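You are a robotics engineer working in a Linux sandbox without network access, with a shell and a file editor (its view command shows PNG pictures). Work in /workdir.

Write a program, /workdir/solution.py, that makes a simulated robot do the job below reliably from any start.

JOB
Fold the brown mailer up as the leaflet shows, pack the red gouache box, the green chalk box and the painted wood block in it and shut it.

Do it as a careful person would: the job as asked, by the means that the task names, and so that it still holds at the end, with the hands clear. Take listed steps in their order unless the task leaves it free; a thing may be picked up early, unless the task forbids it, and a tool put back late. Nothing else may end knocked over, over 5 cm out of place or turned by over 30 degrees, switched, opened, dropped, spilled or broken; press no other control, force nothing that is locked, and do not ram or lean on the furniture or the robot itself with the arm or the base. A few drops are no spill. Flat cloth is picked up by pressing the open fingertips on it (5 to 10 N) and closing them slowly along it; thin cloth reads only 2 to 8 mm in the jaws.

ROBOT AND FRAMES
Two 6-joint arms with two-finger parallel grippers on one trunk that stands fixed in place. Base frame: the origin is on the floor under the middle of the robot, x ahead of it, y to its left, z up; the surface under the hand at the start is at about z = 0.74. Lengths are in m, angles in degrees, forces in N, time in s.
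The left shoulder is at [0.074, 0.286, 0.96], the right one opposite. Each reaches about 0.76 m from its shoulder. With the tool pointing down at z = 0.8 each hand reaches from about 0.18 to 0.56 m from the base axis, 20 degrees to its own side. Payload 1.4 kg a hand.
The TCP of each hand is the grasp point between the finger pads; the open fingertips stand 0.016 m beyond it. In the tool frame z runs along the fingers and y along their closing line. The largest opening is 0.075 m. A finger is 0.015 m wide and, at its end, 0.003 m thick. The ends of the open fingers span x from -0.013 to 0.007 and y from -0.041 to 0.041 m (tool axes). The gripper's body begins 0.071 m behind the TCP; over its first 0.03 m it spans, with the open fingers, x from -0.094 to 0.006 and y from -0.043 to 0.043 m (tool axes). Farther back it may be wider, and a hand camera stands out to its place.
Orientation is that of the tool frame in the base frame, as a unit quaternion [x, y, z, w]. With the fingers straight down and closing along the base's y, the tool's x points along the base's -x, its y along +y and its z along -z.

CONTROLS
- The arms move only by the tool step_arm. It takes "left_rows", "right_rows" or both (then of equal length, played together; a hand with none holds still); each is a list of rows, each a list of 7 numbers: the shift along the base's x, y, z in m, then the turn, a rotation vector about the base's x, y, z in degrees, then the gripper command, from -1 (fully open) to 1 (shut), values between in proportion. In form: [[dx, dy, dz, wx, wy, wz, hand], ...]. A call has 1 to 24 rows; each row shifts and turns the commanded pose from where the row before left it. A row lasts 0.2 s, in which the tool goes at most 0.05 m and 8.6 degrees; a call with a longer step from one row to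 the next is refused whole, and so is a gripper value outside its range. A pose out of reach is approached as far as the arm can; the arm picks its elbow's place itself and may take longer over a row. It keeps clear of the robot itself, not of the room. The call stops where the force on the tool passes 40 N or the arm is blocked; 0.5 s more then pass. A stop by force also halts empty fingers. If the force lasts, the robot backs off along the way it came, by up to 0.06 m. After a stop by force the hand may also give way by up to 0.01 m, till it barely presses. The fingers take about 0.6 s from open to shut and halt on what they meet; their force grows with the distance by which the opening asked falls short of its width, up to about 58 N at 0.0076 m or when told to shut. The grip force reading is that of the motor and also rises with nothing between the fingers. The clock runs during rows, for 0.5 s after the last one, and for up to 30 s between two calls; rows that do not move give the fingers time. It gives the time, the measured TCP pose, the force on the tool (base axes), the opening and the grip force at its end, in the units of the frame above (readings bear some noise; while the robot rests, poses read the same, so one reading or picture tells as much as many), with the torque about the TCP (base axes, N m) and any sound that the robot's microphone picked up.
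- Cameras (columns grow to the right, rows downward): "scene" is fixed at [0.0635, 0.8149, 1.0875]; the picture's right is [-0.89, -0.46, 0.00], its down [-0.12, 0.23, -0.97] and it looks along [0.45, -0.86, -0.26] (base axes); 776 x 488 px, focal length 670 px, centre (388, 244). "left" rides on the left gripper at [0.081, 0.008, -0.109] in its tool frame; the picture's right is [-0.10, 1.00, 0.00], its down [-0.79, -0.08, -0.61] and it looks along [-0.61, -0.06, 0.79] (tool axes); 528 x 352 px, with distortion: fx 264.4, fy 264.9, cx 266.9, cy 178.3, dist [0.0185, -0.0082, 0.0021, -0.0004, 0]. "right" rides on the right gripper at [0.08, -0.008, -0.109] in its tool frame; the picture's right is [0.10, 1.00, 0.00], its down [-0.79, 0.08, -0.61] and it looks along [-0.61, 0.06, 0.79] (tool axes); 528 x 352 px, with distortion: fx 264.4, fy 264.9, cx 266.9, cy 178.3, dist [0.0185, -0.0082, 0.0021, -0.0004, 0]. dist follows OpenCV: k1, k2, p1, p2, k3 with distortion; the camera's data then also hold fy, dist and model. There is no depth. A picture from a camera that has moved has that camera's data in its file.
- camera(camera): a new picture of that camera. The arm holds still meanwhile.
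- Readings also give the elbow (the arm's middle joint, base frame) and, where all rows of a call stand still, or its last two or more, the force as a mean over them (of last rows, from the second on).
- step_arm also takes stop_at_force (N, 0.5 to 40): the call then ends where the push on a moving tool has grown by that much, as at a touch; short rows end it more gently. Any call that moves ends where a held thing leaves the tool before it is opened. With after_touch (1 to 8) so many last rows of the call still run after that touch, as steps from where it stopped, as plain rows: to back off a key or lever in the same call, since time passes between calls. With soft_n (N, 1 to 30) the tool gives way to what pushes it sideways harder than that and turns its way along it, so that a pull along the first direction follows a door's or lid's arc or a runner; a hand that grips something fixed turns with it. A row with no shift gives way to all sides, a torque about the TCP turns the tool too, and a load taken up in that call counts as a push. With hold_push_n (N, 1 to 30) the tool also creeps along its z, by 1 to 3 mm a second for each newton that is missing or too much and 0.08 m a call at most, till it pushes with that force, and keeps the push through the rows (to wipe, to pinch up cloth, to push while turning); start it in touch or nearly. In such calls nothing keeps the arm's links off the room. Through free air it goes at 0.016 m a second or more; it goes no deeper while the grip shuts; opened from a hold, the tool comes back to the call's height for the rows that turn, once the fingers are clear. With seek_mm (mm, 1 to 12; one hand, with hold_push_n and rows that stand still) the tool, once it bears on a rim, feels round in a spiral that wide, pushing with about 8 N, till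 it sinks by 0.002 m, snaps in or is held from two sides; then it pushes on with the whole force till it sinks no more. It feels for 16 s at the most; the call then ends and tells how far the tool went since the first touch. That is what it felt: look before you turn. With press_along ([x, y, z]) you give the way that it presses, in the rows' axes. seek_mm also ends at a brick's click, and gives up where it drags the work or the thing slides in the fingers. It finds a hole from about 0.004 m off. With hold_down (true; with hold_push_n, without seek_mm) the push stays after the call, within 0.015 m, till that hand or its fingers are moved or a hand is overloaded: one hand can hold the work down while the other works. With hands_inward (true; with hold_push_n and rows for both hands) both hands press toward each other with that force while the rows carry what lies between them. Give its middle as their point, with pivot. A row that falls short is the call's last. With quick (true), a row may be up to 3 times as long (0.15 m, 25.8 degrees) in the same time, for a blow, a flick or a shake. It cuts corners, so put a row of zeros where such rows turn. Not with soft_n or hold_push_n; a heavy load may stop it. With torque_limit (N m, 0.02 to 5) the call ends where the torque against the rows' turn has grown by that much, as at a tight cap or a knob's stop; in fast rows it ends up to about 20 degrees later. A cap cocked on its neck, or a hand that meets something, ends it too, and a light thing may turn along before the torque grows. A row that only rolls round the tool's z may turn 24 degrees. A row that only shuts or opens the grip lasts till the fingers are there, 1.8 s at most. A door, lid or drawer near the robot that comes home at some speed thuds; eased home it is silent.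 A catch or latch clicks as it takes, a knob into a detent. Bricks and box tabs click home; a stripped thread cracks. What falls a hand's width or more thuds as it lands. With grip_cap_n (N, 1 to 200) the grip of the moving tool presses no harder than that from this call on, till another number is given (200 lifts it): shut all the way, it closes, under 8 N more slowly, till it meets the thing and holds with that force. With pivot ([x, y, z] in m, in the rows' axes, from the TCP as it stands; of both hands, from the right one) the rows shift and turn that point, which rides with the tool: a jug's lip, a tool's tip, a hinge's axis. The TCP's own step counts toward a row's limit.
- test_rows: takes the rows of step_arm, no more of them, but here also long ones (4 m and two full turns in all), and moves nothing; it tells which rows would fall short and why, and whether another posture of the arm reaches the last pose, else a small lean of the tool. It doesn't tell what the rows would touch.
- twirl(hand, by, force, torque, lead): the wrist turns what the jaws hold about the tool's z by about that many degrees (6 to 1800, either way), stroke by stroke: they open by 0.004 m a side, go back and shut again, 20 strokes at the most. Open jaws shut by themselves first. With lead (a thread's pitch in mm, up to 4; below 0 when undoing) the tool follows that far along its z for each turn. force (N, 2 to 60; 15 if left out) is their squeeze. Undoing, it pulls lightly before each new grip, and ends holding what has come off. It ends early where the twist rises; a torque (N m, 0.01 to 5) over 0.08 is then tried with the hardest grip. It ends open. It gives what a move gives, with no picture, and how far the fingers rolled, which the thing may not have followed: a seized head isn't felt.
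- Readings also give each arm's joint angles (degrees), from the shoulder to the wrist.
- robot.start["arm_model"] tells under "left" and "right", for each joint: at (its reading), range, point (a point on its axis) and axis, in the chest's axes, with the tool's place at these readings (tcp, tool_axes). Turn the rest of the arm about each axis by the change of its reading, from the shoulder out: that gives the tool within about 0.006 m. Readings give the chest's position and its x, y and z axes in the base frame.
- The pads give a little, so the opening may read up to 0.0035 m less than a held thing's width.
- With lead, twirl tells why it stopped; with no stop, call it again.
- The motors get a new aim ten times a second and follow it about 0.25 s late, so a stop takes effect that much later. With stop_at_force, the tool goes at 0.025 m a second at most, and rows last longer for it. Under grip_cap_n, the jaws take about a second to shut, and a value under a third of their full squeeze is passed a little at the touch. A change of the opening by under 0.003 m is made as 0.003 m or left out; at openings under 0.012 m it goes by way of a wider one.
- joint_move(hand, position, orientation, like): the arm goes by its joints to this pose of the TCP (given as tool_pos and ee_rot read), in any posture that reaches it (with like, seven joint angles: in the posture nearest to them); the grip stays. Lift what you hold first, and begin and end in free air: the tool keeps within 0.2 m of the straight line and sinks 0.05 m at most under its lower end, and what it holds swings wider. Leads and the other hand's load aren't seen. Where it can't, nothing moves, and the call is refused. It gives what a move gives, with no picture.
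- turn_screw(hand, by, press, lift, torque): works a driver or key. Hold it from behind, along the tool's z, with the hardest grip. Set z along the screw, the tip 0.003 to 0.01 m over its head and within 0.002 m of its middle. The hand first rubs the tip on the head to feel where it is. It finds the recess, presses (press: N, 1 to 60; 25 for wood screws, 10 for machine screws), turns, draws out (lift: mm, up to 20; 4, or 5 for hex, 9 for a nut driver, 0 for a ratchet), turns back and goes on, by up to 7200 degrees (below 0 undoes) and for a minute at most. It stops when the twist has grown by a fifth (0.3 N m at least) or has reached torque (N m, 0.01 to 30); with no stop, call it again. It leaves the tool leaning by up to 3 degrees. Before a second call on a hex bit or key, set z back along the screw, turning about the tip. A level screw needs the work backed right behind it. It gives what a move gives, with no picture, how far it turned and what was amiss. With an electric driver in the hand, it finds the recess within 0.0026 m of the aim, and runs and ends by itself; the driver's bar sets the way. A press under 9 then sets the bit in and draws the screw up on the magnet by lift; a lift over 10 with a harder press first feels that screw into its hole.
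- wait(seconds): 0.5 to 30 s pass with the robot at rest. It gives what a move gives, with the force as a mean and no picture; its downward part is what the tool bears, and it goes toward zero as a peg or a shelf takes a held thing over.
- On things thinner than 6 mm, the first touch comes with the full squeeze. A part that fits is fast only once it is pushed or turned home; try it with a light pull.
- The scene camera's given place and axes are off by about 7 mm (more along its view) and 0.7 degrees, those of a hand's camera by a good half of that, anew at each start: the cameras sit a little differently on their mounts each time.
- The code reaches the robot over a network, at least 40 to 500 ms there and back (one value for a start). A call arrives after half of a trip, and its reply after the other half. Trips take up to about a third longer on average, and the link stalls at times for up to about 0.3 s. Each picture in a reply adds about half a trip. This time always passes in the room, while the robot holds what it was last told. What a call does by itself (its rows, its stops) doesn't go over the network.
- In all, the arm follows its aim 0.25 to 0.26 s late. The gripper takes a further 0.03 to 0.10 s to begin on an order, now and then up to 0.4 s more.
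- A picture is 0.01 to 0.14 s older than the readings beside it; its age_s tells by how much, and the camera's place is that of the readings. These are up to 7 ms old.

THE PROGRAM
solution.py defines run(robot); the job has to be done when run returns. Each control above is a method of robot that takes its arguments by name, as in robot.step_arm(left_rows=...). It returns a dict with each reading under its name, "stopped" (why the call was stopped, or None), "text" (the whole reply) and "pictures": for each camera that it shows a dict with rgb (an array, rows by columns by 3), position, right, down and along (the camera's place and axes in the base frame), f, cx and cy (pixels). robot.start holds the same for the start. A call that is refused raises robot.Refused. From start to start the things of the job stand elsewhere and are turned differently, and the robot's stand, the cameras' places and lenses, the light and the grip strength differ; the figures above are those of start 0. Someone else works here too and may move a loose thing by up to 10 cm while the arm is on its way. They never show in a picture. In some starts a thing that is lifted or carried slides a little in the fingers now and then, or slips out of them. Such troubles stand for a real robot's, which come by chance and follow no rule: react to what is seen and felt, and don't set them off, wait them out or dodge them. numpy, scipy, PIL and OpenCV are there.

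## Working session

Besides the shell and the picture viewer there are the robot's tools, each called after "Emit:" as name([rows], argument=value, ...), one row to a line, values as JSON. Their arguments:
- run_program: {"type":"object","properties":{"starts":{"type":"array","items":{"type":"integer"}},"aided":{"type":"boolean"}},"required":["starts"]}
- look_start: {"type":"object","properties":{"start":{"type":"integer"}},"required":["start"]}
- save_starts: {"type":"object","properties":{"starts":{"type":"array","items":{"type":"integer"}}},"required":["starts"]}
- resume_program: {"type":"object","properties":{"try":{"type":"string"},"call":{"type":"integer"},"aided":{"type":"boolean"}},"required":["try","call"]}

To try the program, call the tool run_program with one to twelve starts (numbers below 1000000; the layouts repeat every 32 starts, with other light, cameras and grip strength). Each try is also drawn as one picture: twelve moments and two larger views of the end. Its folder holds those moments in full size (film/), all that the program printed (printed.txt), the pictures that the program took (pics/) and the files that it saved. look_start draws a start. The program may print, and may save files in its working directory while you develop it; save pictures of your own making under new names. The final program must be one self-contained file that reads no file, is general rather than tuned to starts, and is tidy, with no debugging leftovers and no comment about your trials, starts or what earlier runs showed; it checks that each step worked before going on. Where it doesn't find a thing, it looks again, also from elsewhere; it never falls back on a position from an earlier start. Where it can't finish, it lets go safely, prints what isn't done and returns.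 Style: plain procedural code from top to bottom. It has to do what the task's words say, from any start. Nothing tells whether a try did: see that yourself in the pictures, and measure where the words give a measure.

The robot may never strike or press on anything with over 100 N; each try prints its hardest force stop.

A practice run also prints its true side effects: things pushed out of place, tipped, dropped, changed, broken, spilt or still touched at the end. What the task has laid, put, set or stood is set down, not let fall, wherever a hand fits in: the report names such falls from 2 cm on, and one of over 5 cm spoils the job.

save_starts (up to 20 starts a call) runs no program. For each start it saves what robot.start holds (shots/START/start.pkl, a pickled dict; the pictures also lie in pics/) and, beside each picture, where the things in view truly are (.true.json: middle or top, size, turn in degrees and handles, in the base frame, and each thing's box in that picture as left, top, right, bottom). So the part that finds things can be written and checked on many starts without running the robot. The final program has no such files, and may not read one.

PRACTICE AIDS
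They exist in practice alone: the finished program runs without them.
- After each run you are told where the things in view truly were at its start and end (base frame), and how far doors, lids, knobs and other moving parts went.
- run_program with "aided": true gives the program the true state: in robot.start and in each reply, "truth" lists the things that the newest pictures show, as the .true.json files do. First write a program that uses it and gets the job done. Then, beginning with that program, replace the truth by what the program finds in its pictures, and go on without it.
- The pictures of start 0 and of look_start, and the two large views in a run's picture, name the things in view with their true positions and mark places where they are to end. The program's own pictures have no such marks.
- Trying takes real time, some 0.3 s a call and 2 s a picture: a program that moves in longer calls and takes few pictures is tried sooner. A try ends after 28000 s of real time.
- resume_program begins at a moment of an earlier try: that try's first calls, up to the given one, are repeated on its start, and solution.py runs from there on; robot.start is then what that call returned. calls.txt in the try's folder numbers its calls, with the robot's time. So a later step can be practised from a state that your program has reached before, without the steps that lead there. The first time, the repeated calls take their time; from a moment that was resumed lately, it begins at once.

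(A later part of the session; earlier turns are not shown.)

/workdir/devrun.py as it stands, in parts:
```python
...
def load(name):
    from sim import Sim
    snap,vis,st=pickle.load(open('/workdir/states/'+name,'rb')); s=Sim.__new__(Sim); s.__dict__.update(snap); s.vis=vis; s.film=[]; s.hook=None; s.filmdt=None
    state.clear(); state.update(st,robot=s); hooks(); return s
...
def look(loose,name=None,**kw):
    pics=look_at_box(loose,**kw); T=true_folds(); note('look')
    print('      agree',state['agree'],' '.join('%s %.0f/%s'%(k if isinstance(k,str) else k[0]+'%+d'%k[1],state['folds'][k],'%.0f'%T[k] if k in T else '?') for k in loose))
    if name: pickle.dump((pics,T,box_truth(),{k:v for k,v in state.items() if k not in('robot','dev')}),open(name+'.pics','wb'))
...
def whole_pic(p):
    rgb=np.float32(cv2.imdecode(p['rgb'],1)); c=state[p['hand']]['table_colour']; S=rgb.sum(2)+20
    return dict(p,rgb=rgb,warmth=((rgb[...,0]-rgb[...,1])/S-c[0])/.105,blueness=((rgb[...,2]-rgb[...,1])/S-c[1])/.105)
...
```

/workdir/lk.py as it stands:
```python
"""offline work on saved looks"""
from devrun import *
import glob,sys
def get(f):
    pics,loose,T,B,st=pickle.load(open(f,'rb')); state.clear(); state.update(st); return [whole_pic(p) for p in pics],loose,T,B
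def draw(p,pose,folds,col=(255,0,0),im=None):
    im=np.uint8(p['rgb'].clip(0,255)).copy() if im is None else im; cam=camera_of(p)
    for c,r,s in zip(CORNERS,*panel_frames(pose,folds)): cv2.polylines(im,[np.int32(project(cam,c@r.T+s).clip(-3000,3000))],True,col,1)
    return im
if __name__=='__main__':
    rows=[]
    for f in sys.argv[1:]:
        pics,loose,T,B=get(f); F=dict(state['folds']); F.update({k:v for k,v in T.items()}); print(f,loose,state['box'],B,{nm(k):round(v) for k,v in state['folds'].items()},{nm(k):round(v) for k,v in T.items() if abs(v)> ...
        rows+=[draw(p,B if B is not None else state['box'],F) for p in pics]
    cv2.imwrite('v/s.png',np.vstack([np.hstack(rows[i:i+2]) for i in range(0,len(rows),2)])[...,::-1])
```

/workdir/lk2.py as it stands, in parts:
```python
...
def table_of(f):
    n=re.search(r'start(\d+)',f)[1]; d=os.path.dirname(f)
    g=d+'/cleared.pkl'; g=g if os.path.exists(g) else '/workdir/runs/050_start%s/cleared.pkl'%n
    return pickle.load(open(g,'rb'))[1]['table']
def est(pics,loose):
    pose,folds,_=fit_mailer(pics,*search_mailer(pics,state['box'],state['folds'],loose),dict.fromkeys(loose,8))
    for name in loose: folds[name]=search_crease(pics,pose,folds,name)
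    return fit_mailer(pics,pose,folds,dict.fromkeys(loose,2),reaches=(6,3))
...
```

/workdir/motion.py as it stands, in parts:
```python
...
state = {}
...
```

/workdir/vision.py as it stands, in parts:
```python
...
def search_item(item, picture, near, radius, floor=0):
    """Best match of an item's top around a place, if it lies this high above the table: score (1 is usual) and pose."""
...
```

View /workdir/v/s.png

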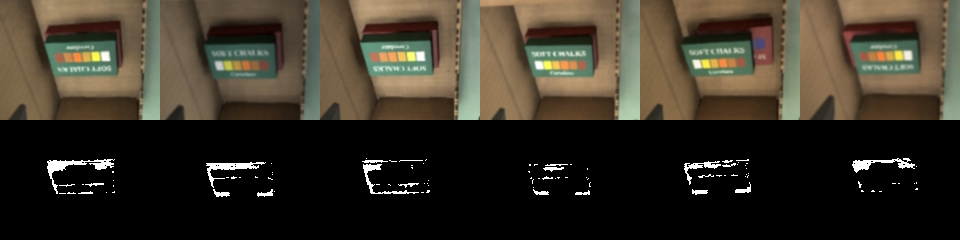

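```bash
cd /workdir && for s in 12 13 14 16 17 18 19 20 21 22 24; do echo "S$s"; grep -v '^$' runs/062_start$s/printed.txt | awk '/^== /{j=$2} / press /{p=$4" "$5" "$7} / top /{ $1="";$2="";$3="";$4="";$6="";$7="";$8=""; print "  "j, p, "->", $0} /agree.*(inner|front .*back)/{ if (j=="edge"||j~/side/) print "        ", $3,$4,$5,$6}' | cut -c1-110 | sed 's/  */ /g' | tr '\n' '|' ; echo; done
```

```text
S12
 edge l e(-3,-4,-2) F(-2,10,8) -> e(2,-21,-13) F=15| edge l e(-2,-7,-2) F(-3,12,8) -> e(-3,-2,-10) F=74| front 31/36 back -1/-0| back r e(-2,-4,-3) F(-5,12,7) -> e(-3,-16,-8) T=18| front 77/? back 82/?| side+1 l e(-7,1,-4) F(-4,11,10) -> e(-2,-12,-8) lt=-2 lI=8 box(4,-4,-1)| outer-1 1/0 inner-1 4/8| side+1 l e(-9,-5,-3) F(-5,9,8) -> e(-4,-3,-6) lI=66 lt=13 box(4,-4,-1)| outer-1 -1/? inner-1 30/31| outer-1 93/90 inner-1 84/93| front 89/? back 91/?| side-1 r e(-8,-3,-4) F(-3,10,4) -> e(17,-66,2) rfe=95 box(3,1,1)| side-1 r e(-10,-7,-3) F(-3,10,6) -> e(-1,-3,-5) rI=65 rt=14 box(7,4,4)| outer+1 -0/? inner+1 30/30| outer+1 0/? inner+1 28/30| outer+1 92/90 inner+1 84/89|
S13
 edge l e(-2,-5,0) F(-4,11,10) -> e(3,-22,-12) F=14| edge l e(-2,-9,0) F(-5,10,8) -> e(-2,-6,-10) F=76| front 33/37 back -1/-0| back r e(-2,-6,-4) F(-3,11,7) -> e(3,-21,-12) T=13| back r e(-2,-10,-4) F(-3,10,6) -> e(-3,-5,-10) T=76| front 77/? back 81/?| side+1 l e(-3,11,-2) F(-4,11,12) -> e(-2,7,-4) lI=51 lt=15 box(2,-6,0)| outer-1 1/-0 inner-1 18/22| outer-1 0/0 inner-1 20/22| outer-1 94/90 inner-1 84/98| front 91/? back 89/?| side-1 r e(-9,-5,-5) F(-1,10,3) -> e(18,-68,3) rfe=90| side-1 r e(-9,-8,-5) F(-1,11,4) -> e(0,-11,-7) rt=-2 rI=12 box(3,0,1)| outer+1 -0/0 inner+1 13/12| outer+1 -3/? inner+1 20/12| outer+1 90/90 inner+1 12/85|
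S14
 edge r e(-4,-4,-2) F(-2,12,6) -> e(2,-62,-8) box(1,3,0)| edge r e(-4,-8,-1) F(-4,11,6) -> e(-2,-22,-14) F=16| edge r e(-5,-12,-1) F(-1,9,6) -> e(-6,-2,-12) F=68| front 30/33 back -1/0| back l e(0,10,-4) F(0,12,12) -> e(-4,-7,-6) T=22| front 78/? back 81/?| side+1 l e(-5,-5,-2) F(-5,10,7) -> e(-2,-12,-8) lI=10| outer-1 1/0 inner-1 5/10| side+1 l e(-5,-7,-2) F(-3,9,6) -> e(-5,-3,-6) lI=69 lt=12| outer-1 -0/0 inner-1 31/33| outer-1 93/90 inner-1 84/96| front 91/? back 91/?| side-1 r e(-5,-5,-1) F(-5,11,9) -> e(-1,3,-2) rI=60 rt=13 box(-1,1,0)| outer+1 0/? inner+1 29/28| outer+1 89/90 inner+1 97/86| outer+1 90/90 inner+1 84/86|
S16
 edge r e(-6,-4,-4) F(-3,10,7) -> e(1,-23,-13) F=15| edge r e(-5,-8,-3) F(-2,10,6) -> e(-5,-3,-11) F=74| front 32/36 back -1/0| back l e(-3,-4,-2) F(-1,9,10) -> e(2,-22,-10) T=8| back l e(-1,-9,-1) F(-2,11,8) -> e(-1,-2,-5) T=71| front 76/? back 80/?| side+1 l e(-7,-6,-1) F(-3,10,8) -> e(-1,-8,-5) lI=16| outer-1 1/0 inner-1 11/16| outer-1 47/50 inner-1 84/73| outer-1 91/90 inner-1 84/86| outer-1 91/90 inner-1 84/86| front 89/? back 89/?| side-1 r e(-6,-5,-3) F(-3,10,7) -> e(0,-10,-7) rI=14 box(-1,0,1)| outer+1 0/? inner+1 14/14| outer+1 89/90 inner+1 84/85|
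S17
 edge r e(-4,-5,-2) F(-3,11,5) -> e(2,-22,-13) F=16| edge r e(-3,-8,-2) F(-2,10,6) -> e(-2,-3,-11) F=72| front 32/35 back -0/-0| back l e(-2,9,-2) F(-1,13,12) -> e(-2,10,-6) T=43| front 77/? back 80/?| side+1 l e(-4,7,-1) F(-4,13,13) -> e(-6,6,-3) lI=56 lt=13| outer-1 2/0 inner-1 18/24| outer-1 90/90 inner-1 84/86| front 91/? back 92/?| side-1 r e(-5,-5,-2) F(-5,10,9) -> e(-4,5,-2) rI=58 rt=13| outer+1 1/? inner+1 25/26| outer+1 0/? inner+1 25/26| outer+1 89/90 inner+1 84/86|
S18
 edge l e(-1,-3,1) F(-5,12,8) -> e(1,-22,-12) F=11| edge l e(-1,-7,2) F(-5,11,9) -> e(-1,-1,-8) F=72| front 28/35 back -2/0| back r e(-1,-6,-4) F(-4,10,6) -> e(-9,-16,-11) T=18| back r e(-1,-11,-4) F(-2,11,6) -> e(-1,-6,-10) T=76| front 76/? back 82/?| side+1 l e(-2,-1,-1) F(-4,10,12) -> e(-1,2,-4) lI=57 lt=14 box(3,-6,1)| outer-1 2/0 inner-1 19/26| outer-1 96/90 inner-1 78/102| front 91/? back 89/?| front 91/? back 89/?| side-1 r e(-11,-5,-5) F(-3,8,6) -> e(-2,-12,-7) rI=4 box(4,-1,2)| outer+1 -5/? inner+1 16/?| outer+1 -6/0 inner+1 -14/?| side-1 r e(-10,-3,-6) F(-2,9,5) -> e(-1,-2,-4) rI=67 rt=13 box(6,1,3)| outer+1 -3/? inner+1 6/32| outer+1 1/? inner+1 -4/32|
S19
 edge l e(-1,-6,-2) F(-4,12,7) -> e(1,-24,-12) F=16| edge l e(-1,-10,-2) F(-4,10,7) -> e(-3,-7,-11) F=76| front 31/37 back -1/-0| back r e(-1,-8,-3) F(-3,10,8) -> e(-4,-17,-9) T=18| front 78/? back 80/?| side+1 l e(-4,-6,-2) F(-3,9,8) -> e(-3,-9,-7) lI=14 box(11,-2,0)| outer-1 0/0 inner-1 12/14| outer-1 93/90 inner-1 84/95| front 90/? back 92/?| side-1 r e(-9,-6,-5) F(-2,8,2) -> e(16,-63,1) box(11,4,1)| side-1 r e(-9,-9,-4) F(-2,9,1) -> e(0,-10,-6) rt=-2 rI=16| outer+1 -3/? inner+1 24/16| outer+1 -3/? inner+1 24/16| outer+1 90/90 inner+1 84/86|
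S20
 edge r e(-4,-4,-1) F(-3,12,6) -> e(-7,-21,-10) F=20| edge r e(-3,-9,0) F(-4,11,6) -> e(-4,-7,-12) F=78| front 34/39 back -1/-0| back l e(-2,8,-5) F(-1,11,12) -> e(-2,9,-5) T=55| front 77/? back 83/?| side+1 l e(-5,-5,-4) F(-3,9,5) -> e(-1,-13,-8) box(3,-4,-1)| outer-1 0/0 inner-1 -3/?| side+1 l e(-6,-5,-4) F(-3,9,6) -> e(0,-14,-8) lI=7| outer-1 0/0 inner-1 3/7| side+1 l e(-5,3,-5) F(-2,11,9) -> e(-3,0,-5) lI=64 lt=13 box(3,-3,-1)| outer-1 -1/-0 inner-1 31/31|
S21
 edge r e(-3,-6,-3) F(-3,11,6) -> e(2,-26,-12) F=12| edge r e(-4,-8,-3) F(-4,10,6) -> e(-5,-3,-10) F=73| front 31/35 back -1/-0| back l e(-4,4,-3) F(-1,11,13) -> e(-6,-15,-6) T=23| front 77/? back 80/?| side+1 l e(-10,6,-4) F(-3,12,10) -> e(-4,-13,-8) lt=-2 lI=4 box(3,-7,1)| outer-1 0/0 inner-1 0/4| side+1 l e(-10,2,-4) F(-5,12,10) -> e(-9,6,-5) lI=55 lt=14 box(3,-6,1)| outer-1 -0/0 inner-1 23/25| outer-1 93/90 inner-1 84/98| front 91/? back 90/?| side-1 r e(-9,-5,-4) F(-2,10,4) -> e(16,-68,3) rfe=91 box(4,0,3)| side-1 r e(-9,-9,-3) F(-4,8,4) -> e(18,-69,3) rfe=93| side-1 r e(-7,-9,-4) F(-4,10,6) -> e(18,-69,3) | side-1 r e(-6,-41,4) F(-2,0,1) -> e(-6,-41,4) | outer+1 -4/? inner+1 10/?| outer+1 -4/0 inner+1 9/?| outer+1 -5/? inner+1 -21/?| side-1 r e(-7,-5,-5) F(-2,9,4) -> e(16,-66,2) rfe=91 box(3,-2,2)| side-1 r e(-9,-8,-4) F(-2,9,4) -> e(0,-10,-6) rI=15 box(5,0,3)| outer+1 -4/0 inner+1 -10/?| outer+1 -5/? inner+1 -8/15|
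S22
 edge l e(0,-7,-2) F(-4,12,7) -> e(3,-22,-13) F=16| edge l e(0,-12,-1) F(-4,10,6) -> e(0,-8,-12) F=76| front 31/37 back -1/0| back r e(-3,-9,-1) F(-4,10,8) -> e(0,-23,-14) T=6| back r e(-3,-11,-1) F(-4,10,8) -> e(-3,1,-8) T=62| front 77/? back 80/?| side+1 l e(-2,8,-3) F(-5,12,13) -> e(-1,6,-4) lI=51 lt=14 box(10,-6,1)| outer-1 0/0 inner-1 17/22| outer-1 96/90 inner-1 78/88| front 92/? back 90/?| side-1 r e(-8,-6,-4) F(-2,9,3) -> e(19,-66,3) box(10,3,1)| side-1 r e(-9,-12,-3) F(-3,8,3) -> e(-2,-11,-7) rI=10 box(12,4,2)| outer+1 -4/? inner+1 17/10| outer+1 92/90 inner+1 84/88| outer+1 92/90 inner+1 54/88|
S24
 edge l e(-1,-4,-2) F(-4,11,7) -> e(1,-21,-13) F=14| edge l e(-1,-8,-1) F(-2,10,8) -> e(-3,-5,-10) F=76| front 32/37 back -1/-0| back r e(-2,-5,-2) F(-4,10,8) -> e(-3,-16,-9) T=19| front 77/? back 83/?| side+1 l e(-7,-5,-2) F(-2,11,4) -> e(4,-39,0) box(-1,-3,0)| side+1 l e(-8,-8,-2) F(-3,10,5) -> e(-5,-14,-7) lI=6| outer-1 1/0 inner-1 1/6| side+1 l e(-8,-5,-2) F(-2,11,7) -> e(-8,-1,-4) lI=65 lt=13 box(-1,-1,0)| outer-1 -0/-0 inner-1 30/30| outer-1 49/51 inner-1 85/73|
```

```bash
cd /workdir && cat > in2.py <<'E'
from devrun import *
import glob,vision
base=vision.looks_like
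for f in sorted(glob.glob('runs/062_start*/in*.pics')):
    p,item,t,st=pickle.load(open(f,'rb')); state.clear(); state.update(st); p=whole_pic(p)
    o=[]
    for th in(-.6,-.4,-.2,0,.2):
        vision.looks_like=lambda i,p:(p['warmth']<th)&(p['blueness']<.6)&(p['blueness']>-.8)&(p['rgb'].mean(2)>20)
        o.append('%.2f'%search_item('green chalk box',p,state['box'],45,20)[0])
    print(f[9:-5],item[:3],*o)
E
python3 in2.py
```

```text
start12/in320 red 0.13 0.14 0.15 0.16 0.18
start12/in334 gre 0.58 1.00 1.22 1.42 1.59
start12/in349 pai 0.07 0.44 0.66 0.89 1.09
start13/in321 red 0.11 0.14 0.15 0.15 0.15
start13/in337 gre 0.59 0.99 1.22 1.46 1.56
start13/in351 pai 0.33 0.57 0.79 0.96 1.13
start14/in319 red 0.11 0.14 0.14 0.15 0.44
start14/in333 gre 0.45 1.09 1.35 1.54 1.62
start16/in343 red 0.12 0.14 0.15 0.15 0.16
start16/in357 gre 0.35 0.98 1.21 1.46 1.59
start17/in304 red 0.11 0.13 0.15 0.16 0.16
start17/in318 gre 0.49 1.01 1.26 1.47 1.59
start17/in334 pai 0.22 0.47 0.64 0.87 1.09
start19/in308 red 0.12 0.13 0.14 0.15 0.16
start19/in323 gre 0.40 0.88 1.16 1.44 1.57
start22/in359 red 0.12 0.14 0.15 0.34 0.25
start22/in377 gre 0.45 0.87 1.12 1.37 1.33
```

```bash
cd /workdir && W=125 ./seg 062 16 side+1 | cut -c9- | sed -n 6,75p; echo; W=125 ./seg 062 24 side+1 | cut -c9- | sed -n 14,70p
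```

```text
top    l e(-1,-8,-5) w2 F(-2,2,0) g60 lI=16
look  
 agree 848/1 outer-1 1/0 inner-1 11/16 err[0.5 1.3 0.7] 
hold   r e(-10,5,-2) w2 F(-4,-1,24) g50
in     l e(-3,3,0) w1 F(0,2,2) g58 lt=10 lI=33 lO=93 lfe=103 lbe=106
level  l e(3,-5,10) w2 F(-1,0,0) g61 lt=21 lI=46 lbe=109
drag   r e(1,5,0) w1 F(-1,2,6) g28 lt=23 lI=51 lO=91 lbe=94 lfe=100 box(1,0,-1)
stroke r e(3,1,0) w2 F(-3,0,17) g3 rbe=91 rfe=90 lfe=94 lW=-3 B=91 box(2,-2,-1)
rolled l e(2,-6,5) w1 F(-2,2,3) g47 lI=105
crest  l e(5,-2,7) w2 F(4,-3,12) g8 lbe=90 lI=124 lt=56 lfe=90 |90.5 55.5 123.9|
crest  l e(-1,-6,-1) w2 F(-4,3,27) g13 lI=114 lt=66 |90.3 66.2 113.7|
crest  l e(0,-7,4) w2 F(2,-7,20) g17 lI=102 lt=69 |89.4 69.0 101.6|
crest  l e(0,-3,1) w1 F(-8,5,25) g9 lI=110 |90.0 69.6 110.5|
crest  l e(-1,-1,-1) w1 F(-5,3,28) g14 |90.0 69.3 110.7|
crest  l e(1,1,0) w1 F(-4,3,26) g19 lI=104 lt=71 |89.7 70.7 104.2|
crest  l e(3,-1,4) w1 F(7,-5,11) g8 lI=116 lt=64 |90.2 63.6 116.2|
crest  l e(-2,-5,-2) w2 F(-2,2,28) g13 lI=112 lt=68 |90.0 68.4 111.6|
crest  l e(0,-7,4) w2 F(3,-7,21) g17 lI=106 lt=70 |89.6 70.4 105.7|
crest  l e(0,-3,1) w2 F(-7,6,24) g9 lI=110 |90.0 69.6 110.5|
crest  l e(-1,-2,-1) w1 F(-5,3,28) g14 |90.0 69.3 110.8|
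crest  l e(0,1,0) w1 F(-3,2,26) g18 lI=107 |89.8 69.7 106.6|
crest  l e(3,-1,4) w1 F(6,-5,10) g8 lI=113 lt=67 |90.1 66.6 113.3|
crest  l e(-1,-6,-2) w2 F(-3,3,28) g13 lI=111 lt=69 |90.0 68.8 111.2|
crest  l e(0,-7,4) w2 F(4,-7,22) g16 lI=99 lt=73 |89.4 72.7 99.0|
crest  l e(0,-3,1) w1 F(-7,5,25) g9 lI=110 lt=70 |90.0 69.6 110.5|
crest  l e(-1,-2,-1) w1 F(-5,3,29) g13 |90.0 69.3 110.7|
crest  l e(1,0,1) w1 F(-3,1,25) g20 lI=106 |89.7 70.0 106.2|
crest  l e(3,-1,4) w1 F(7,-6,12) g8 lI=117 lt=63 |90.2 62.9 116.9|
crest  l e(-2,-4,-2) w2 F(-3,1,27) g13 lI=111 lt=68 |90.0 68.5 111.4|
crest  l e(0,-7,4) w2 F(3,-6,21) g18 lI=102 lt=72 |89.5 71.9 102.2|
crest  l e(0,-3,1) w1 F(-7,7,25) g9 lI=110 lt=70 |90.0 69.7 110.4|
crest  l e(-1,-2,-1) w1 F(-5,4,29) g13 |90.0 69.4 110.6|
crest  l e(1,0,1) w1 F(-3,2,28) g19 lI=104 |89.6 71.0 103.7|
left   l e(0,4,2) w0 F(0,-1,-1) g0 r e(-4,2,-4) w1 F(2,0,0) g7 lt=39 lI=73 rfe=84 lO=50 rbe=88 box(2,-7,-1)
look   Lid=-1 box(-2,-1,0)
 agree 751/1 outer-1 47/50 inner-1 84/73 err[ 1.7  1.  -0. ] 
hold   r e(-9,4,-2) w2 F(-3,-1,23) g50 F=80 B=78
gather l e(-5,5,-3) w1 F(0,0,-3) g67 lI=72 lO=77
level  l e(-1,5,-2) w1 F(0,1,-2) g60
drag   r e(-1,3,-1) w1 F(-4,2,9) g28 lO=64 box(-1,-13,1)
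stroke r e(5,5,2) w3 F(-3,3,20) g2 rbe=94 lO=69 rfe=96 B=87 box(1,-9,1)
rolled l e(-2,-9,10) w3 F(-8,4,9) g47 lI=100 lt=21 lO=90 lfe=109
crest  l e(-2,-7,3) w2 F(-1,-3,16) g9 lI=107 lt=73 lfe=90 |89.9 73.0 107.2|
crest  l e(-7,-10,-5) w4 F(-5,1,28) g12 lI=86 lt=94 |90.4 94.0 86.4| [heard: click, click]
left   l e(0,5,1) w0 F(0,-1,-2) g0 r e(0,6,-5) w3 F(2,-1,-2) g14 rfe=88 rbe=88
look   box(-2,-2,0)
 agree 789/1 outer-1 91/90 inner-1 84/86 err[ 1.8  1.7 -0.1] 
front  r e(-4,1,-6) w1 F(0,0,1) g3 F=90 B=88
centred r e(-2,1,-2) w0 F(0,-1,-1) g0 box(-1,-3,-2)
look   box(-2,-2,0)
 agree 707/1 outer-1 91/90 inner-1 84/86 err[2.2 2.  0.3] 
e+1 call 290 real 948

look   lI=30 lt=0 box(-2,1,0)
 agree 763/1 outer-1 -0/-0 inner-1 30/30 err[ 2.  -0.9 -0. ] 
hold   r e(-5,4,1) w2 F(-3,-1,23) g50 B=80
in     l e(-3,-2,3) w1 F(-1,1,2) g58 lt=7 lI=49 lO=89 lfe=89
level  l e(-2,-5,5) w2 F(0,1,-1) g62 lt=11 lI=64 lO=92 lfe=96 lbe=100
drag   r e(2,3,0) w0 F(-1,1,5) g28 lI=67 rfe=98 lbe=91 F=91
stroke r e(7,1,4) w2 F(-5,1,19) g2 rbe=92 rfe=90 lfe=94 lW=-1 B=91 box(0,1,-1)
rolled l e(-5,-6,2) w1 F(-2,1,2) g48 lI=117
STOP stopped in row 10 (left hand): the held thing left the tool; the comma lI=127 lt=35 lfe=90 lW=-3
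crest  l e(2,-1,5) w2 F(-4,-1,19) g8 lI=123 lt=57 |90.4 56.6 122.9| box(2,1,-2)
crest  l e(-4,-2,-2) w1 F(-6,2,32) g14 lI=114 lt=66 |90.3 65.7 114.1|
crest  l e(-3,-5,2) w2 F(-1,-5,27) g16 lI=105 lO=90 lt=71 |89.5 70.6 105.4|
crest  l e(-3,-1,-1) w1 F(-11,7,29) g9 lI=110 |90.0 69.6 110.4|
crest  l e(-4,1,-2) w1 F(-6,5,33) g15 |90.0 69.6 110.4|
STOP stopped in row 2 (left hand): the force on the tool passed its limit a lI=115 lt=65 rfe=92 box(4,-3,-1)
STOP stopped in row 8 (left hand): the force on the tool passed its limit a lI=111 lt=69
gain: a move was cut short: stopped in row 8 (left hand): the force on the tool passed its limit at 43 N (the reading
regain l e(-2,1,-3) w1 F(-2,-1,-1) g31 lt=39 lI=73 lO=51 rbe=89 lfe=88 box(-2,-7,3)
regain r e(-4,1,-3) w2 F(-2,-1,-1) g18
look   Lid=0 box(-2,1,0)
 agree 781/1 outer-1 49/51 inner-1 85/73 err[ 2.2 -1.  -0. ] 
hold   r e(-6,3,0) w2 F(-4,-1,26) g50 F=80 B=82
gather l e(-3,2,-5) w1 F(0,1,-2) g67 lO=82
level  l e(-3,-1,-2) w1 F(-1,1,-2) g61 lfe=89 tilt1
drag   r e(0,3,0) w1 F(-4,2,7) g28 lO=64 box(1,-9,0)
stroke r e(6,4,4) w3 F(-3,3,20) g3 rbe=94 lO=69 rfe=95 B=90 box(2,-4,1)
rolled l e(-4,-6,0) w2 F(-2,1,2) g48 lI=94 lO=86
crest  l e(-2,-5,2) w2 F(-3,-1,16) g9 lO=90 lI=110 lt=70 |90.0 70.4 109.6|
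crest  l e(-7,-7,-5) w3 F(-4,2,30) g13 lI=91 lt=90 |90.4 89.6 90.8| [heard: click, click]
left   l e(-5,3,-4) w1 F(3,-1,0) g0 r e(2,8,-2) w2 F(-2,0,-1) g14 rfe=88 rbe=89 box(-2,-6,1)
k (most recent call last):
/workdir/devrun.py", line 82, in guarded
 f()
 ~^^
solution.py", line 3, in <lambda>
run(robot): guarded(robot,lambda:whole(tries=3))
                                 ~~~~~^^^^^^^^^
/workdir/devrun.py", line 167, in whole
t('==',name); EXACT[:]=[1]*name.startswith('side'); SCENE[:]=[1]*(name[:4] in('tuck','wing','shut')); persist(what,*j
                                                                                                      ~~~~~~~^^^^^^^^
/workdir/steps.py", line 75, in persist
e Trouble(what)
rouble: locking the left side
led call 268 real 888
```

```bash
cd /workdir && for s in 12 13 14 16 17 18 19 20 21 22 24; do echo -n "S$s: "; grep -v '^$' runs/062_start$s/printed.txt | awk '/^== side/{printf " %s:",$2} / in  /{n=0;printf " scoop"} / gather /{n=0;printf " gather"} / crest /{n++} /click/{printf "(click@%d)",n+($3!="crest")} / left  /{if(n)printf "[%d]",n;n=0} /STOP/{printf " STOP"}'; echo; done; W=125 ./seg 062 18 side-1 | cut -c9- | sed -n 4,50p
```

```text
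S12:  side+1: scoop STOP(click@2)[2] side-1: scoop STOP(click@2)[2]
S13:  side+1: scoop STOP(click@3)[3] side-1: scoop STOP(click@6)[6] STOP
S14:  side+1: scoop STOP(click@5)[5] side-1: scoop(click@2)[2]
S16:  side+1: scoop[24] gather(click@2)[2] side-1: scoop(click@8)[8]
S17:  side+1: scoop STOP(click@2)[2] side-1: scoop STOP(click@2)[2] STOP
S18:  side+1: scoop STOP(click@7)[7] side-1: scoop[1] scoop[1]
S19:  side+1: scoop(click@4)[4] side-1: scoop(click@2)[2]
S20:  side+1: scoop(click@2)[2]
S21:  side+1: scoop STOP(click@9)[9] side-1: scoop[1] scoop STOP(click@8)[8]
S22:  side+1: scoop STOP(click@2)[2] side-1: scoop(click@5)[5]
S24:  side+1: scoop STOP STOP STOP gather(click@2)[2]
front  r e(-3,2,-4) w1 F(0,2,6) g3 B=89
centred r e(2,-1,0) w1 F(0,0,-2) g9 box(1,-3,0)
look   box(1,-2,1)
 agree 677/1 front 91/? back 89/? err[-1.4  2.2 -1.2] 
hold   l e(-11,-1,-4) w3 F(0,1,28) g50 lI=95 lt=86
press  r e(-11,-5,-5) w2 F(-3,8,6) g61
top    r e(-2,-12,-7) w3 F(-1,2,-1) g60 rI=4 box(4,-1,2)
look   box(2,-1,1)
 agree 651/1 outer+1 -5/? inner+1 16/? err[-2.1  1.3 -0.7] 
hold   l e(-7,-2,2) w2 F(0,0,25) g50
in     r e(-1,1,-2) w1 F(0,0,2) g58
level  r e(1,-3,3) w1 F(0,1,-4) g61 rfe=86
rolled r e(-4,-38,15) w8 F(-8,-2,7) g47 rbe=129
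crest  r e(-3,3,-8) w2 F(2,-2,10) g0 rbe=68 |0.1 -1.4 -|
left   l e(0,5,-1) w2 F(2,-1,0) g0 r e(0,0,0) w0 F(2,-1,0) g0 rfe=77 rbe=72 box(4,-7,1)
look   box(2,-1,0)
 agree 623/1 outer+1 -6/0 inner+1 -14/? err[-1.9  1.  -0.4] 
hold   l e(-11,3,-3) w3 F(1,2,26) g50
press  r e(-10,-3,-6) w2 F(-2,9,5) g60
top    r e(-1,-2,-4) w0 F(-2,4,0) g60 rI=67 rt=13 box(6,1,3)
look   rI=32 box(3,-1,1)
 agree 640/1 outer+1 -3/? inner+1 6/32 err[-2.5  0.8 -1. ]  WRONG inner+1
front  r e(-1,0,-4) w1 F(0,2,6) g3 rt=0
centred r e(5,0,0) w1 F(0,0,-1) g10 box(1,-3,0)
look   box(2,-2,1)
 agree 659/1 outer+1 1/? inner+1 -4/32 err[-1.8  1.7 -0.8]  WRONG inner+1
hold   l e(-8,-2,1) w2 F(0,1,26) g50
in     r e(-8,1,-7) w2 F(-1,1,1) g58 rfe=80
level  r e(-1,-2,0) w0 F(0,0,-3) g61 rfe=87
rolled r e(-2,-3,0) w1 F(-1,1,1) g48 rbe=66
crest  r e(-7,4,-9) w2 F(0,-1,12) g0 rbe=70 rI=59 |0.0 -0.1 59.2|
left   l e(1,8,-2) w2 F(2,0,-1) g0 r e(1,-3,-1) w0 F(2,0,0) g0 rfe=78 rbe=72 box(4,-8,2)
k (most recent call last):
/workdir/devrun.py", line 82, in guarded
 f()
 ~^^
solution.py", line 3, in <lambda>
run(robot): guarded(robot,lambda:whole(tries=3))
                                 ~~~~~^^^^^^^^^
/workdir/devrun.py", line 167, in whole
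t('==',name); EXACT[:]=[1]*name.startswith('side'); SCENE[:]=[1]*(name[:4] in('tuck','wing','shut')); persist(what,*j
                                                                                                      ~~~~~~~^^^^^^^^
/workdir/steps.py", line 75, in persist
e Trouble(what)
rouble: locking the right side
led call 326 real 1015
```

```bash
cd /workdir && cat lk2.py; W=125 ./seg 062 13 tuck | cut -c9- | sed -n 1,40p; W=125 ./seg 062 12 tuck shut | cut -c9-
```

```text
from lk import *
import re
def table_of(f):
    n=re.search(r'start(\d+)',f)[1]; d=os.path.dirname(f)
    g=d+'/cleared.pkl'; g=g if os.path.exists(g) else '/workdir/runs/050_start%s/cleared.pkl'%n
    return pickle.load(open(g,'rb'))[1]['table']
def est(pics,loose):
    pose,folds,_=fit_mailer(pics,*search_mailer(pics,state['box'],state['folds'],loose),dict.fromkeys(loose,8))
    for name in loose: folds[name]=search_crease(pics,pose,folds,name)
    return fit_mailer(pics,pose,folds,dict.fromkeys(loose,2),reaches=(6,3))
if __name__=='__main__':
  for f in [f for a in sys.argv[1:] for f in sorted(glob.glob(a))]:
    pics,loose,T,B=get(f); state['table']=table_of(f); t=time.time()
    pose,folds,agree=est(pics,loose); d=pose-B if B is not None else np.zeros(3); d[2]=wrap(d[2])
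    print(f[5:-5],agree,d,' '.join('%s %.0f/%s%s'%(nm(k),folds[k],'%.0f'%T[k] if k in T else '?','!!' if k in T and abs(T[k]-folds[k])>12 else '') for k in loose),'%.1fs'%(time.time()-t),flush=True)

look  
 agree 914/1 tuck 7/6 err[-0.5  0.8  0.3] 
clamp  r e(-2,-2,-3) w1 F(-1,1,3) g3 B=90 box(0,1,-3)
swept  l e(-8,11,-25) w6 F(0,1,1) g0 Lid=1 T=75 box(1,5,-3)
dwelt  l e(-1,11,-21) w5 F(0,0,1) g0 T=62
free   l e(-1,2,-1) w1 F(-2,-2,-1) g0 T=47
look   box(1,-1,0)
 agree 967/1 tuck 49/47 err[-1.1  1.3  0. ] 
clamp  r e(-3,-2,-7) w1 F(-1,2,4) g3 Lid=-1 box(-1,2,-3)
swept  l e(-3,12,-22) w6 F(-1,1,1) g0 T=62
dwelt  l e(0,11,-19) w5 F(1,2,2) g0
free   l e(2,2,0) w0 F(-2,-2,0) g0 T=47
look   box(1,-1,0)
 agree 978/1 tuck 48/47 err[-0.5  0.6 -0.1] 
front  l e(-3,4,-4) w1 F(-1,1,6) g3
centred l e(4,2,1) w1 F(-1,-1,-2) g16 T=50 box(0,1,0)
look   box(0,0,0)
 agree 969/1 tuck 51/50 err[-0.5  0.4  0.2] 
clamp  r e(-3,-1,-6) w1 F(-1,2,4) g3 rW=2 box(-2,2,-2)
swept  l e(-1,12,-21) w5 F(0,1,1) g0 T=62
dwelt  l e(2,12,-18) w5 F(0,0,2) g0
free   l e(0,1,-1) w0 F(-3,-2,0) g0 rW=-1 T=47 box(1,3,-4)
look   box(1,-1,0)
 agree 974/1 tuck 48/47 err[-0.9  1.   0. ] 
clamp  r e(-3,-1,-5) w1 F(0,2,5) g3 rW=2 box(0,2,-3)
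swept  l e(0,12,-18) w5 F(0,0,1) g0 T=62
dwelt  l e(3,11,-15) w4 F(1,1,2) g0
free   l e(-1,2,-1) w1 F(-3,-2,-1) g0 rW=0 T=47 box(3,3,-4)
k (most recent call last):
/workdir/devrun.py", line 82, in guarded
 f()
 ~^^
solution.py", line 3, in <lambda>
run(robot): guarded(robot,lambda:whole(tries=3))
                                 ~~~~~^^^^^^^^^
/workdir/devrun.py", line 167, in whole
t('==',name); EXACT[:]=[1]*name.startswith('side'); SCENE[:]=[1]*(name[:4] in('tuck','wing','shut')); persist(what,*j
                                                                                                      ~~~~~~~^^^^^^^^
/workdir/steps.py", line 75, in persist

look  
 agree 999/1 tuck 4/2 err[-1.8  0.1  0.7] 
clamp  r e(-2,-1,-3) w0 F(2,1,2) g3 box(2,3,-4)
swept  l e(-6,6,-16) w4 F(-2,2,3) g0 T=130 box(1,5,-4)
dwelt  l e(-4,6,-15) w3 F(0,1,3) g0
free   l e(-1,1,-2) w0 F(-3,-1,-1) g0 T=72
look   box(3,0,0)
 agree 1076/1 tuck 74/72 err[-2.9 -0.1  0.1] 
k call 371 real 1098
1
front  r e(-1,2,-4) w1 F(1,1,6) g3 box(1,-1,-1)
sweep  l e(8,8,-3) w2 F(4,3,-1) g0 lW=20 box(0,1,0) tilt1
sweep  l e(-2,4,-6) w2 F(-2,2,0) g57 lW=122
pinch  l e(3,4,-4) w1 F(-3,6,2) g6 lW=172 box(2,-1,-2)
left   l e(-2,1,-1) w1 F(0,0,-2) g0 r e(-1,2,0) w0 F(1,-1,-1) g8 lW=98
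look   box(2,-1,0)
 agree 1146/1 wing-1 108/98 err[-1.7  0.7  0.1] 
g+1 call 388 real 1170
1
front  l e(-2,2,-4) w1 F(1,2,5) g3
sweep  r e(10,7,-4) w3 F(4,3,-2) g0 rW=19 Lid=5 box(0,-1,-1) tilt1
sweep  r e(1,5,-6) w2 F(-3,3,2) g58 rW=124 Lid=1
pinch  r e(5,5,-5) w2 F(-3,6,3) g6 rW=172 box(2,0,1)
left   l e(5,0,0) w1 F(0,-1,-2) g16 r e(-1,3,-2) w1 F(0,1,-2) g0 rW=98 Lid=-1
look  
 agree 1140/1 wing+1 90/98 err[-2.  -0.3  0. ] 
g-1 call 405 real 1240

look  
 agree 1148/1 lid -0/-1 tuck 68/71 err[-2.1  0.1 -0.1] 
V      r e(-9,4,-7) w3 F(1,1,4) g46 T=115 Lid=25 box(-6,0,-2)
L46    r e(-2,2,-3) w1 F(-1,1,3) g42 Lid=42 box(-1,0,-2)
L70 70 r e(3,3,0) w1 F(1,-1,3) g39 Lid=66 box(6,-3,-3) margin0
open   r e(-14,6,-14) w4 F(2,0,2) g64 T=95 Lid=84 box(1,-4,-5)
down   r e(-6,4,-7) w2 F(-2,0,10) g75 T=88 Lid=91
free   r e(2,0,-1) w1 F(-3,0,0) g0
look   box(2,0,0)
 agree 1049/1 lid 96/91 tuck 114/88 err[-1.8 -0.4 -0.1]  WRONG tuck
t call 427 real 1303
```

```bash
cd /workdir && grep -H WRONG runs/062_start*/printed.txt | sed 's/runs.062_//; s/.printed.txt: *//' | cut -c1-130; grep -h "agree.*ear" runs/062_start*/printed.txt | sed 's/ *agree//; s/err.*//' | head -30;  grep -H "Trying" runs/062_start*/printed.txt | sed 's/runs.062_//; s/.printed.txt: *//' | cut -c1-100 | sort | uniq -c; cat lk.py
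```

```text
start12agree 1049/1 lid 96/91 tuck 114/88 err[-1.8 -0.4 -0.1]  WRONG tuck
start13agree 787/1 outer+1 90/90 inner+1 12/85 err[-1.4  0.9  0.2]  WRONG inner+1
start18agree 810/1 outer-1 96/90 inner-1 78/102 err[-1.5  2.5 -0.6]  WRONG inner-1
start18agree 640/1 outer+1 -3/? inner+1 6/32 err[-2.5  0.8 -1. ]  WRONG inner+1
start18agree 659/1 outer+1 1/? inner+1 -4/32 err[-1.8  1.7 -0.8]  WRONG inner+1
start21agree 758/1 outer+1 -5/? inner+1 -8/15 err[-1.6  2.6 -0.8]  WRONG inner+1
start22agree 684/1 outer+1 92/90 inner+1 54/88 err[-9.1  0.   0.1]  WRONG inner+1
 829/1 front 77/? back 81/? front ear-1 90/95 back ear-1 85/90 
 813/1 front 77/? back 81/? front ear+1 90/96 back ear+1 78/88 
 739/1 front 77/? back 81/? front ear-1 90/93 back ear-1 94/91 
 755/1 front 77/? back 81/? front ear+1 90/94 back ear+1 78/85 
 803/1 front 76/? back 80/? front ear-1 90/93 back ear-1 86/90 
 809/1 front 78/? back 80/? front ear+1 90/92 back ear+1 86/89 
 817/1 front 77/? back 79/? front ear-1 90/94 back ear-1 94/94 
 829/1 front 77/? back 80/? front ear+1 96/94 back ear+1 85/88 
 851/1 front 77/? back 80/? front ear-1 90/93 back ear-1 91/91 
 823/1 front 76/? back 80/? front ear+1 90/92 back ear+1 84/88 
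 647/1 front 77/? back 82/? front ear-1 90/92 back ear-1 90/97 
 661/1 front 76/? back 82/? front ear+1 84/94 back ear+1 85/89 
 798/1 front 78/? back 79/? front ear-1 90/93 back ear-1 84/91 
 788/1 front 78/? back 80/? front ear+1 90/93 back ear+1 79/88 
 795/1 front 79/? back 82/? front ear-1 90/95 back ear-1 85/90 
 798/1 front 77/? back 83/? front ear+1 90/95 back ear+1 85/88 
 785/1 front 76/? back 80/? front ear-1 84/93 back ear-1 85/89 
 771/1 front 77/? back 81/? front ear+1 84/92 back ear+1 79/88 
 683/1 front 77/? back 80/? front ear-1 90/94 back ear-1 84/90 
 719/1 front 78/? back 80/? front ear+1 84/92 back ear+1 79/86 
 783/1 front 77/? back 82/? front ear-1 90/94 back ear-1 88/90 
 794/1 front 76/? back 83/? front ear+1 90/94 back ear+1 85/89 
      3 start14Trying again: the green chalk box was not found
      3 start16Trying again: the green chalk box was not found
      3 start19Trying again: the green chalk box was not found
      1 start21Trying again: the edge of a flap could not be lifted
      3 start22Trying again: the green chalk box was not found
      4 start23Trying again: the edge of a flap could not be lifted
      1 start24Trying again: a move was cut short: stopped in row 8 (left hand): the force on the tool passe
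"""offline work on saved looks"""
from devrun import *
import glob,sys
def get(f):
    pics,loose,T,B,st=pickle.load(open(f,'rb')); state.clear(); state.update(st); return [whole_pic(p) for p in pics],loose,T,B
def draw(p,pose,folds,col=(255,0,0),im=None):
    im=np.uint8(p['rgb'].clip(0,255)).copy() if im is None else im; cam=camera_of(p)
    for c,r,s in zip(CORNERS,*panel_frames(pose,folds)): cv2.polylines(im,[np.int32(project(cam,c@r.T+s).clip(-3000,3000))],True,col,1)
    return im
if __name__=='__main__':
    rows=[]
    for f in sys.argv[1:]:
        pics,loose,T,B=get(f); F=dict(state['folds']); F.update({k:v for k,v in T.items()}); print(f,loose,state['box'],B,{nm(k):round(v) for k,v in state['folds'].items()},{nm(k):round(v) for k,v in T.items() if abs(v)>3})
        rows+=[draw(p,B if B is not None else state['box'],F) for p in pics]
    cv2.imwrite('v/s.png',np.vstack([np.hstack(rows[i:i+2]) for i in range(0,len(rows),2)])[...,::-1])
```

```bash
cd /workdir && grep -h "heard" runs/062_start*/printed.txt | sed 's/.*\[heard/[heard/' | sort | uniq -c; cat > lk3.py <<'E'
from lk2 import *
from multiprocessing import Pool
def one(f):
    pics,loose,T,B=get(f)
    if len(loose)!=2 or loose[0][0]!='outer' or state['folds'][loose[0]]>25 and T.get(loose[0],0)>25: return
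    state['table']=table_of(f); o,i=loose; t=('top',o[1]); was=state['folds'].get(t)
    state['folds'].update({o:0,t:0,i:15}); out=f[9:-5]+' %+d true %s top was %s'%(o[1],'%.0f'%T[i] if i in T else '?',was)
    for L in(loose,[i]):
        pose,folds,agree=est(pics,L); out+=' | %.0f %.0f h%.0f'%(folds[o],folds[i],76*sin(folds[o])+70*sin(folds[o]+folds[i]))
    return out
with Pool(2) as p: print(*[x for x in p.map(one,sorted(glob.glob('runs/062_start*/look[23]*.pics'))) if x],sep='\n')
E
time python3 lk3.py
```

```text
     19 [heard: click, click]
start12/look222 -1 true 8 top was None | 1 4 h6 | 0 5 h6
start12/look234 -1 true 31 top was None | 0 28 h33 | 0 28 h33
start12/look278 +1 true 30 top was None | -0 30 h33 | 0 29 h34
start12/look288 +1 true 30 top was None | 0 28 h33 | 0 28 h33
start13/look213 -1 true 22 top was None | 1 19 h25 | 0 21 h25
start13/look223 -1 true 22 top was None | 0 20 h25 | 0 21 h25
start13/look268 +1 true 12 top was None | -0 13 h14 | 0 12 h15
start13/look278 +1 true 12 top was None | -3 20 h16 | 0 11 h14
start14/look224 -1 true 10 top was None | 1 5 h7 | 0 6 h7
start14/look236 -1 true 33 top was None | -0 31 h35 | 0 30 h35
start14/look280 +1 true 28 top was None | 1 26 h33 | 0 28 h33
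start16/look219 -1 true 16 top was None | 1 11 h17 | 0 14 h17
start16/look308 +1 true 14 top was None | 0 14 h17 | 0 14 h17
start17/look218 -1 true 24 top was None | 2 18 h27 | 0 23 h27
start17/look259 +1 true 26 top was None | 1 25 h31 | 0 26 h31
start17/look269 +1 true 26 top was None | 0 25 h30 | 0 26 h30
start18/look224 -1 true 26 top was None | 2 18 h27 | 0 23 h27
start18/look280 +1 true ? top was None | -4 15 h8 | 0 5 h6
start18/look295 +1 true ? top was 30 | -5 17 h8 | 0 5 h6
start18/look307 +1 true 32 top was 30 | 0 30 h36 | 0 31 h36
start18/look317 +1 true 32 top was 30 | 0 30 h36 | 0 30 h35
start19/look216 -1 true 14 top was None | -0 12 h14 | 0 12 h14
start19/look259 +1 true 16 top was None | -3 24 h20 | 0 15 h18
start19/look269 +1 true 16 top was None | 0 14 h18 | 0 15 h18
start20/look215 -1 true ? top was None | 0 -3 h-2 | 0 -2 h-2
start20/look227 -1 true 7 top was None | 0 3 h4 | 0 4 h4
start20/look239 -1 true 31 top was None | -1 31 h34 | 0 29 h34
start21/look210 -1 true 4 top was None | 0 0 h2 | 0 1 h2
start21/look222 -1 true 25 top was None | 1 20 h27 | 0 23 h27
start21/look282 +1 true ? top was None | -4 10 h3 | 0 1 h2
start21/look292 +1 true ? top was None | -4 10 h3 | 0 1 h1
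start21/look307 +1 true ? top was 30 | -3 9 h2 | 0 1 h1
start21/look322 +1 true ? top was 30 | -0 13 h16 | 0 13 h16
start21/look332 +1 true 15 top was 30 | -0 14 h16 | 0 13 h16
start22/look273 -1 true 22 top was None | 0 17 h21 | 0 17 h21
start22/look317 +1 true 10 top was None | -4 17 h11 | 0 8 h9
start24/look211 -1 true 6 top was None | 1 1 h3 | 0 3 h4
start24/look223 -1 true 30 top was None | -0 30 h34 | 0 29 h34
real	1m2.360s
user	1m43.062s
sys	0m2.267s
```

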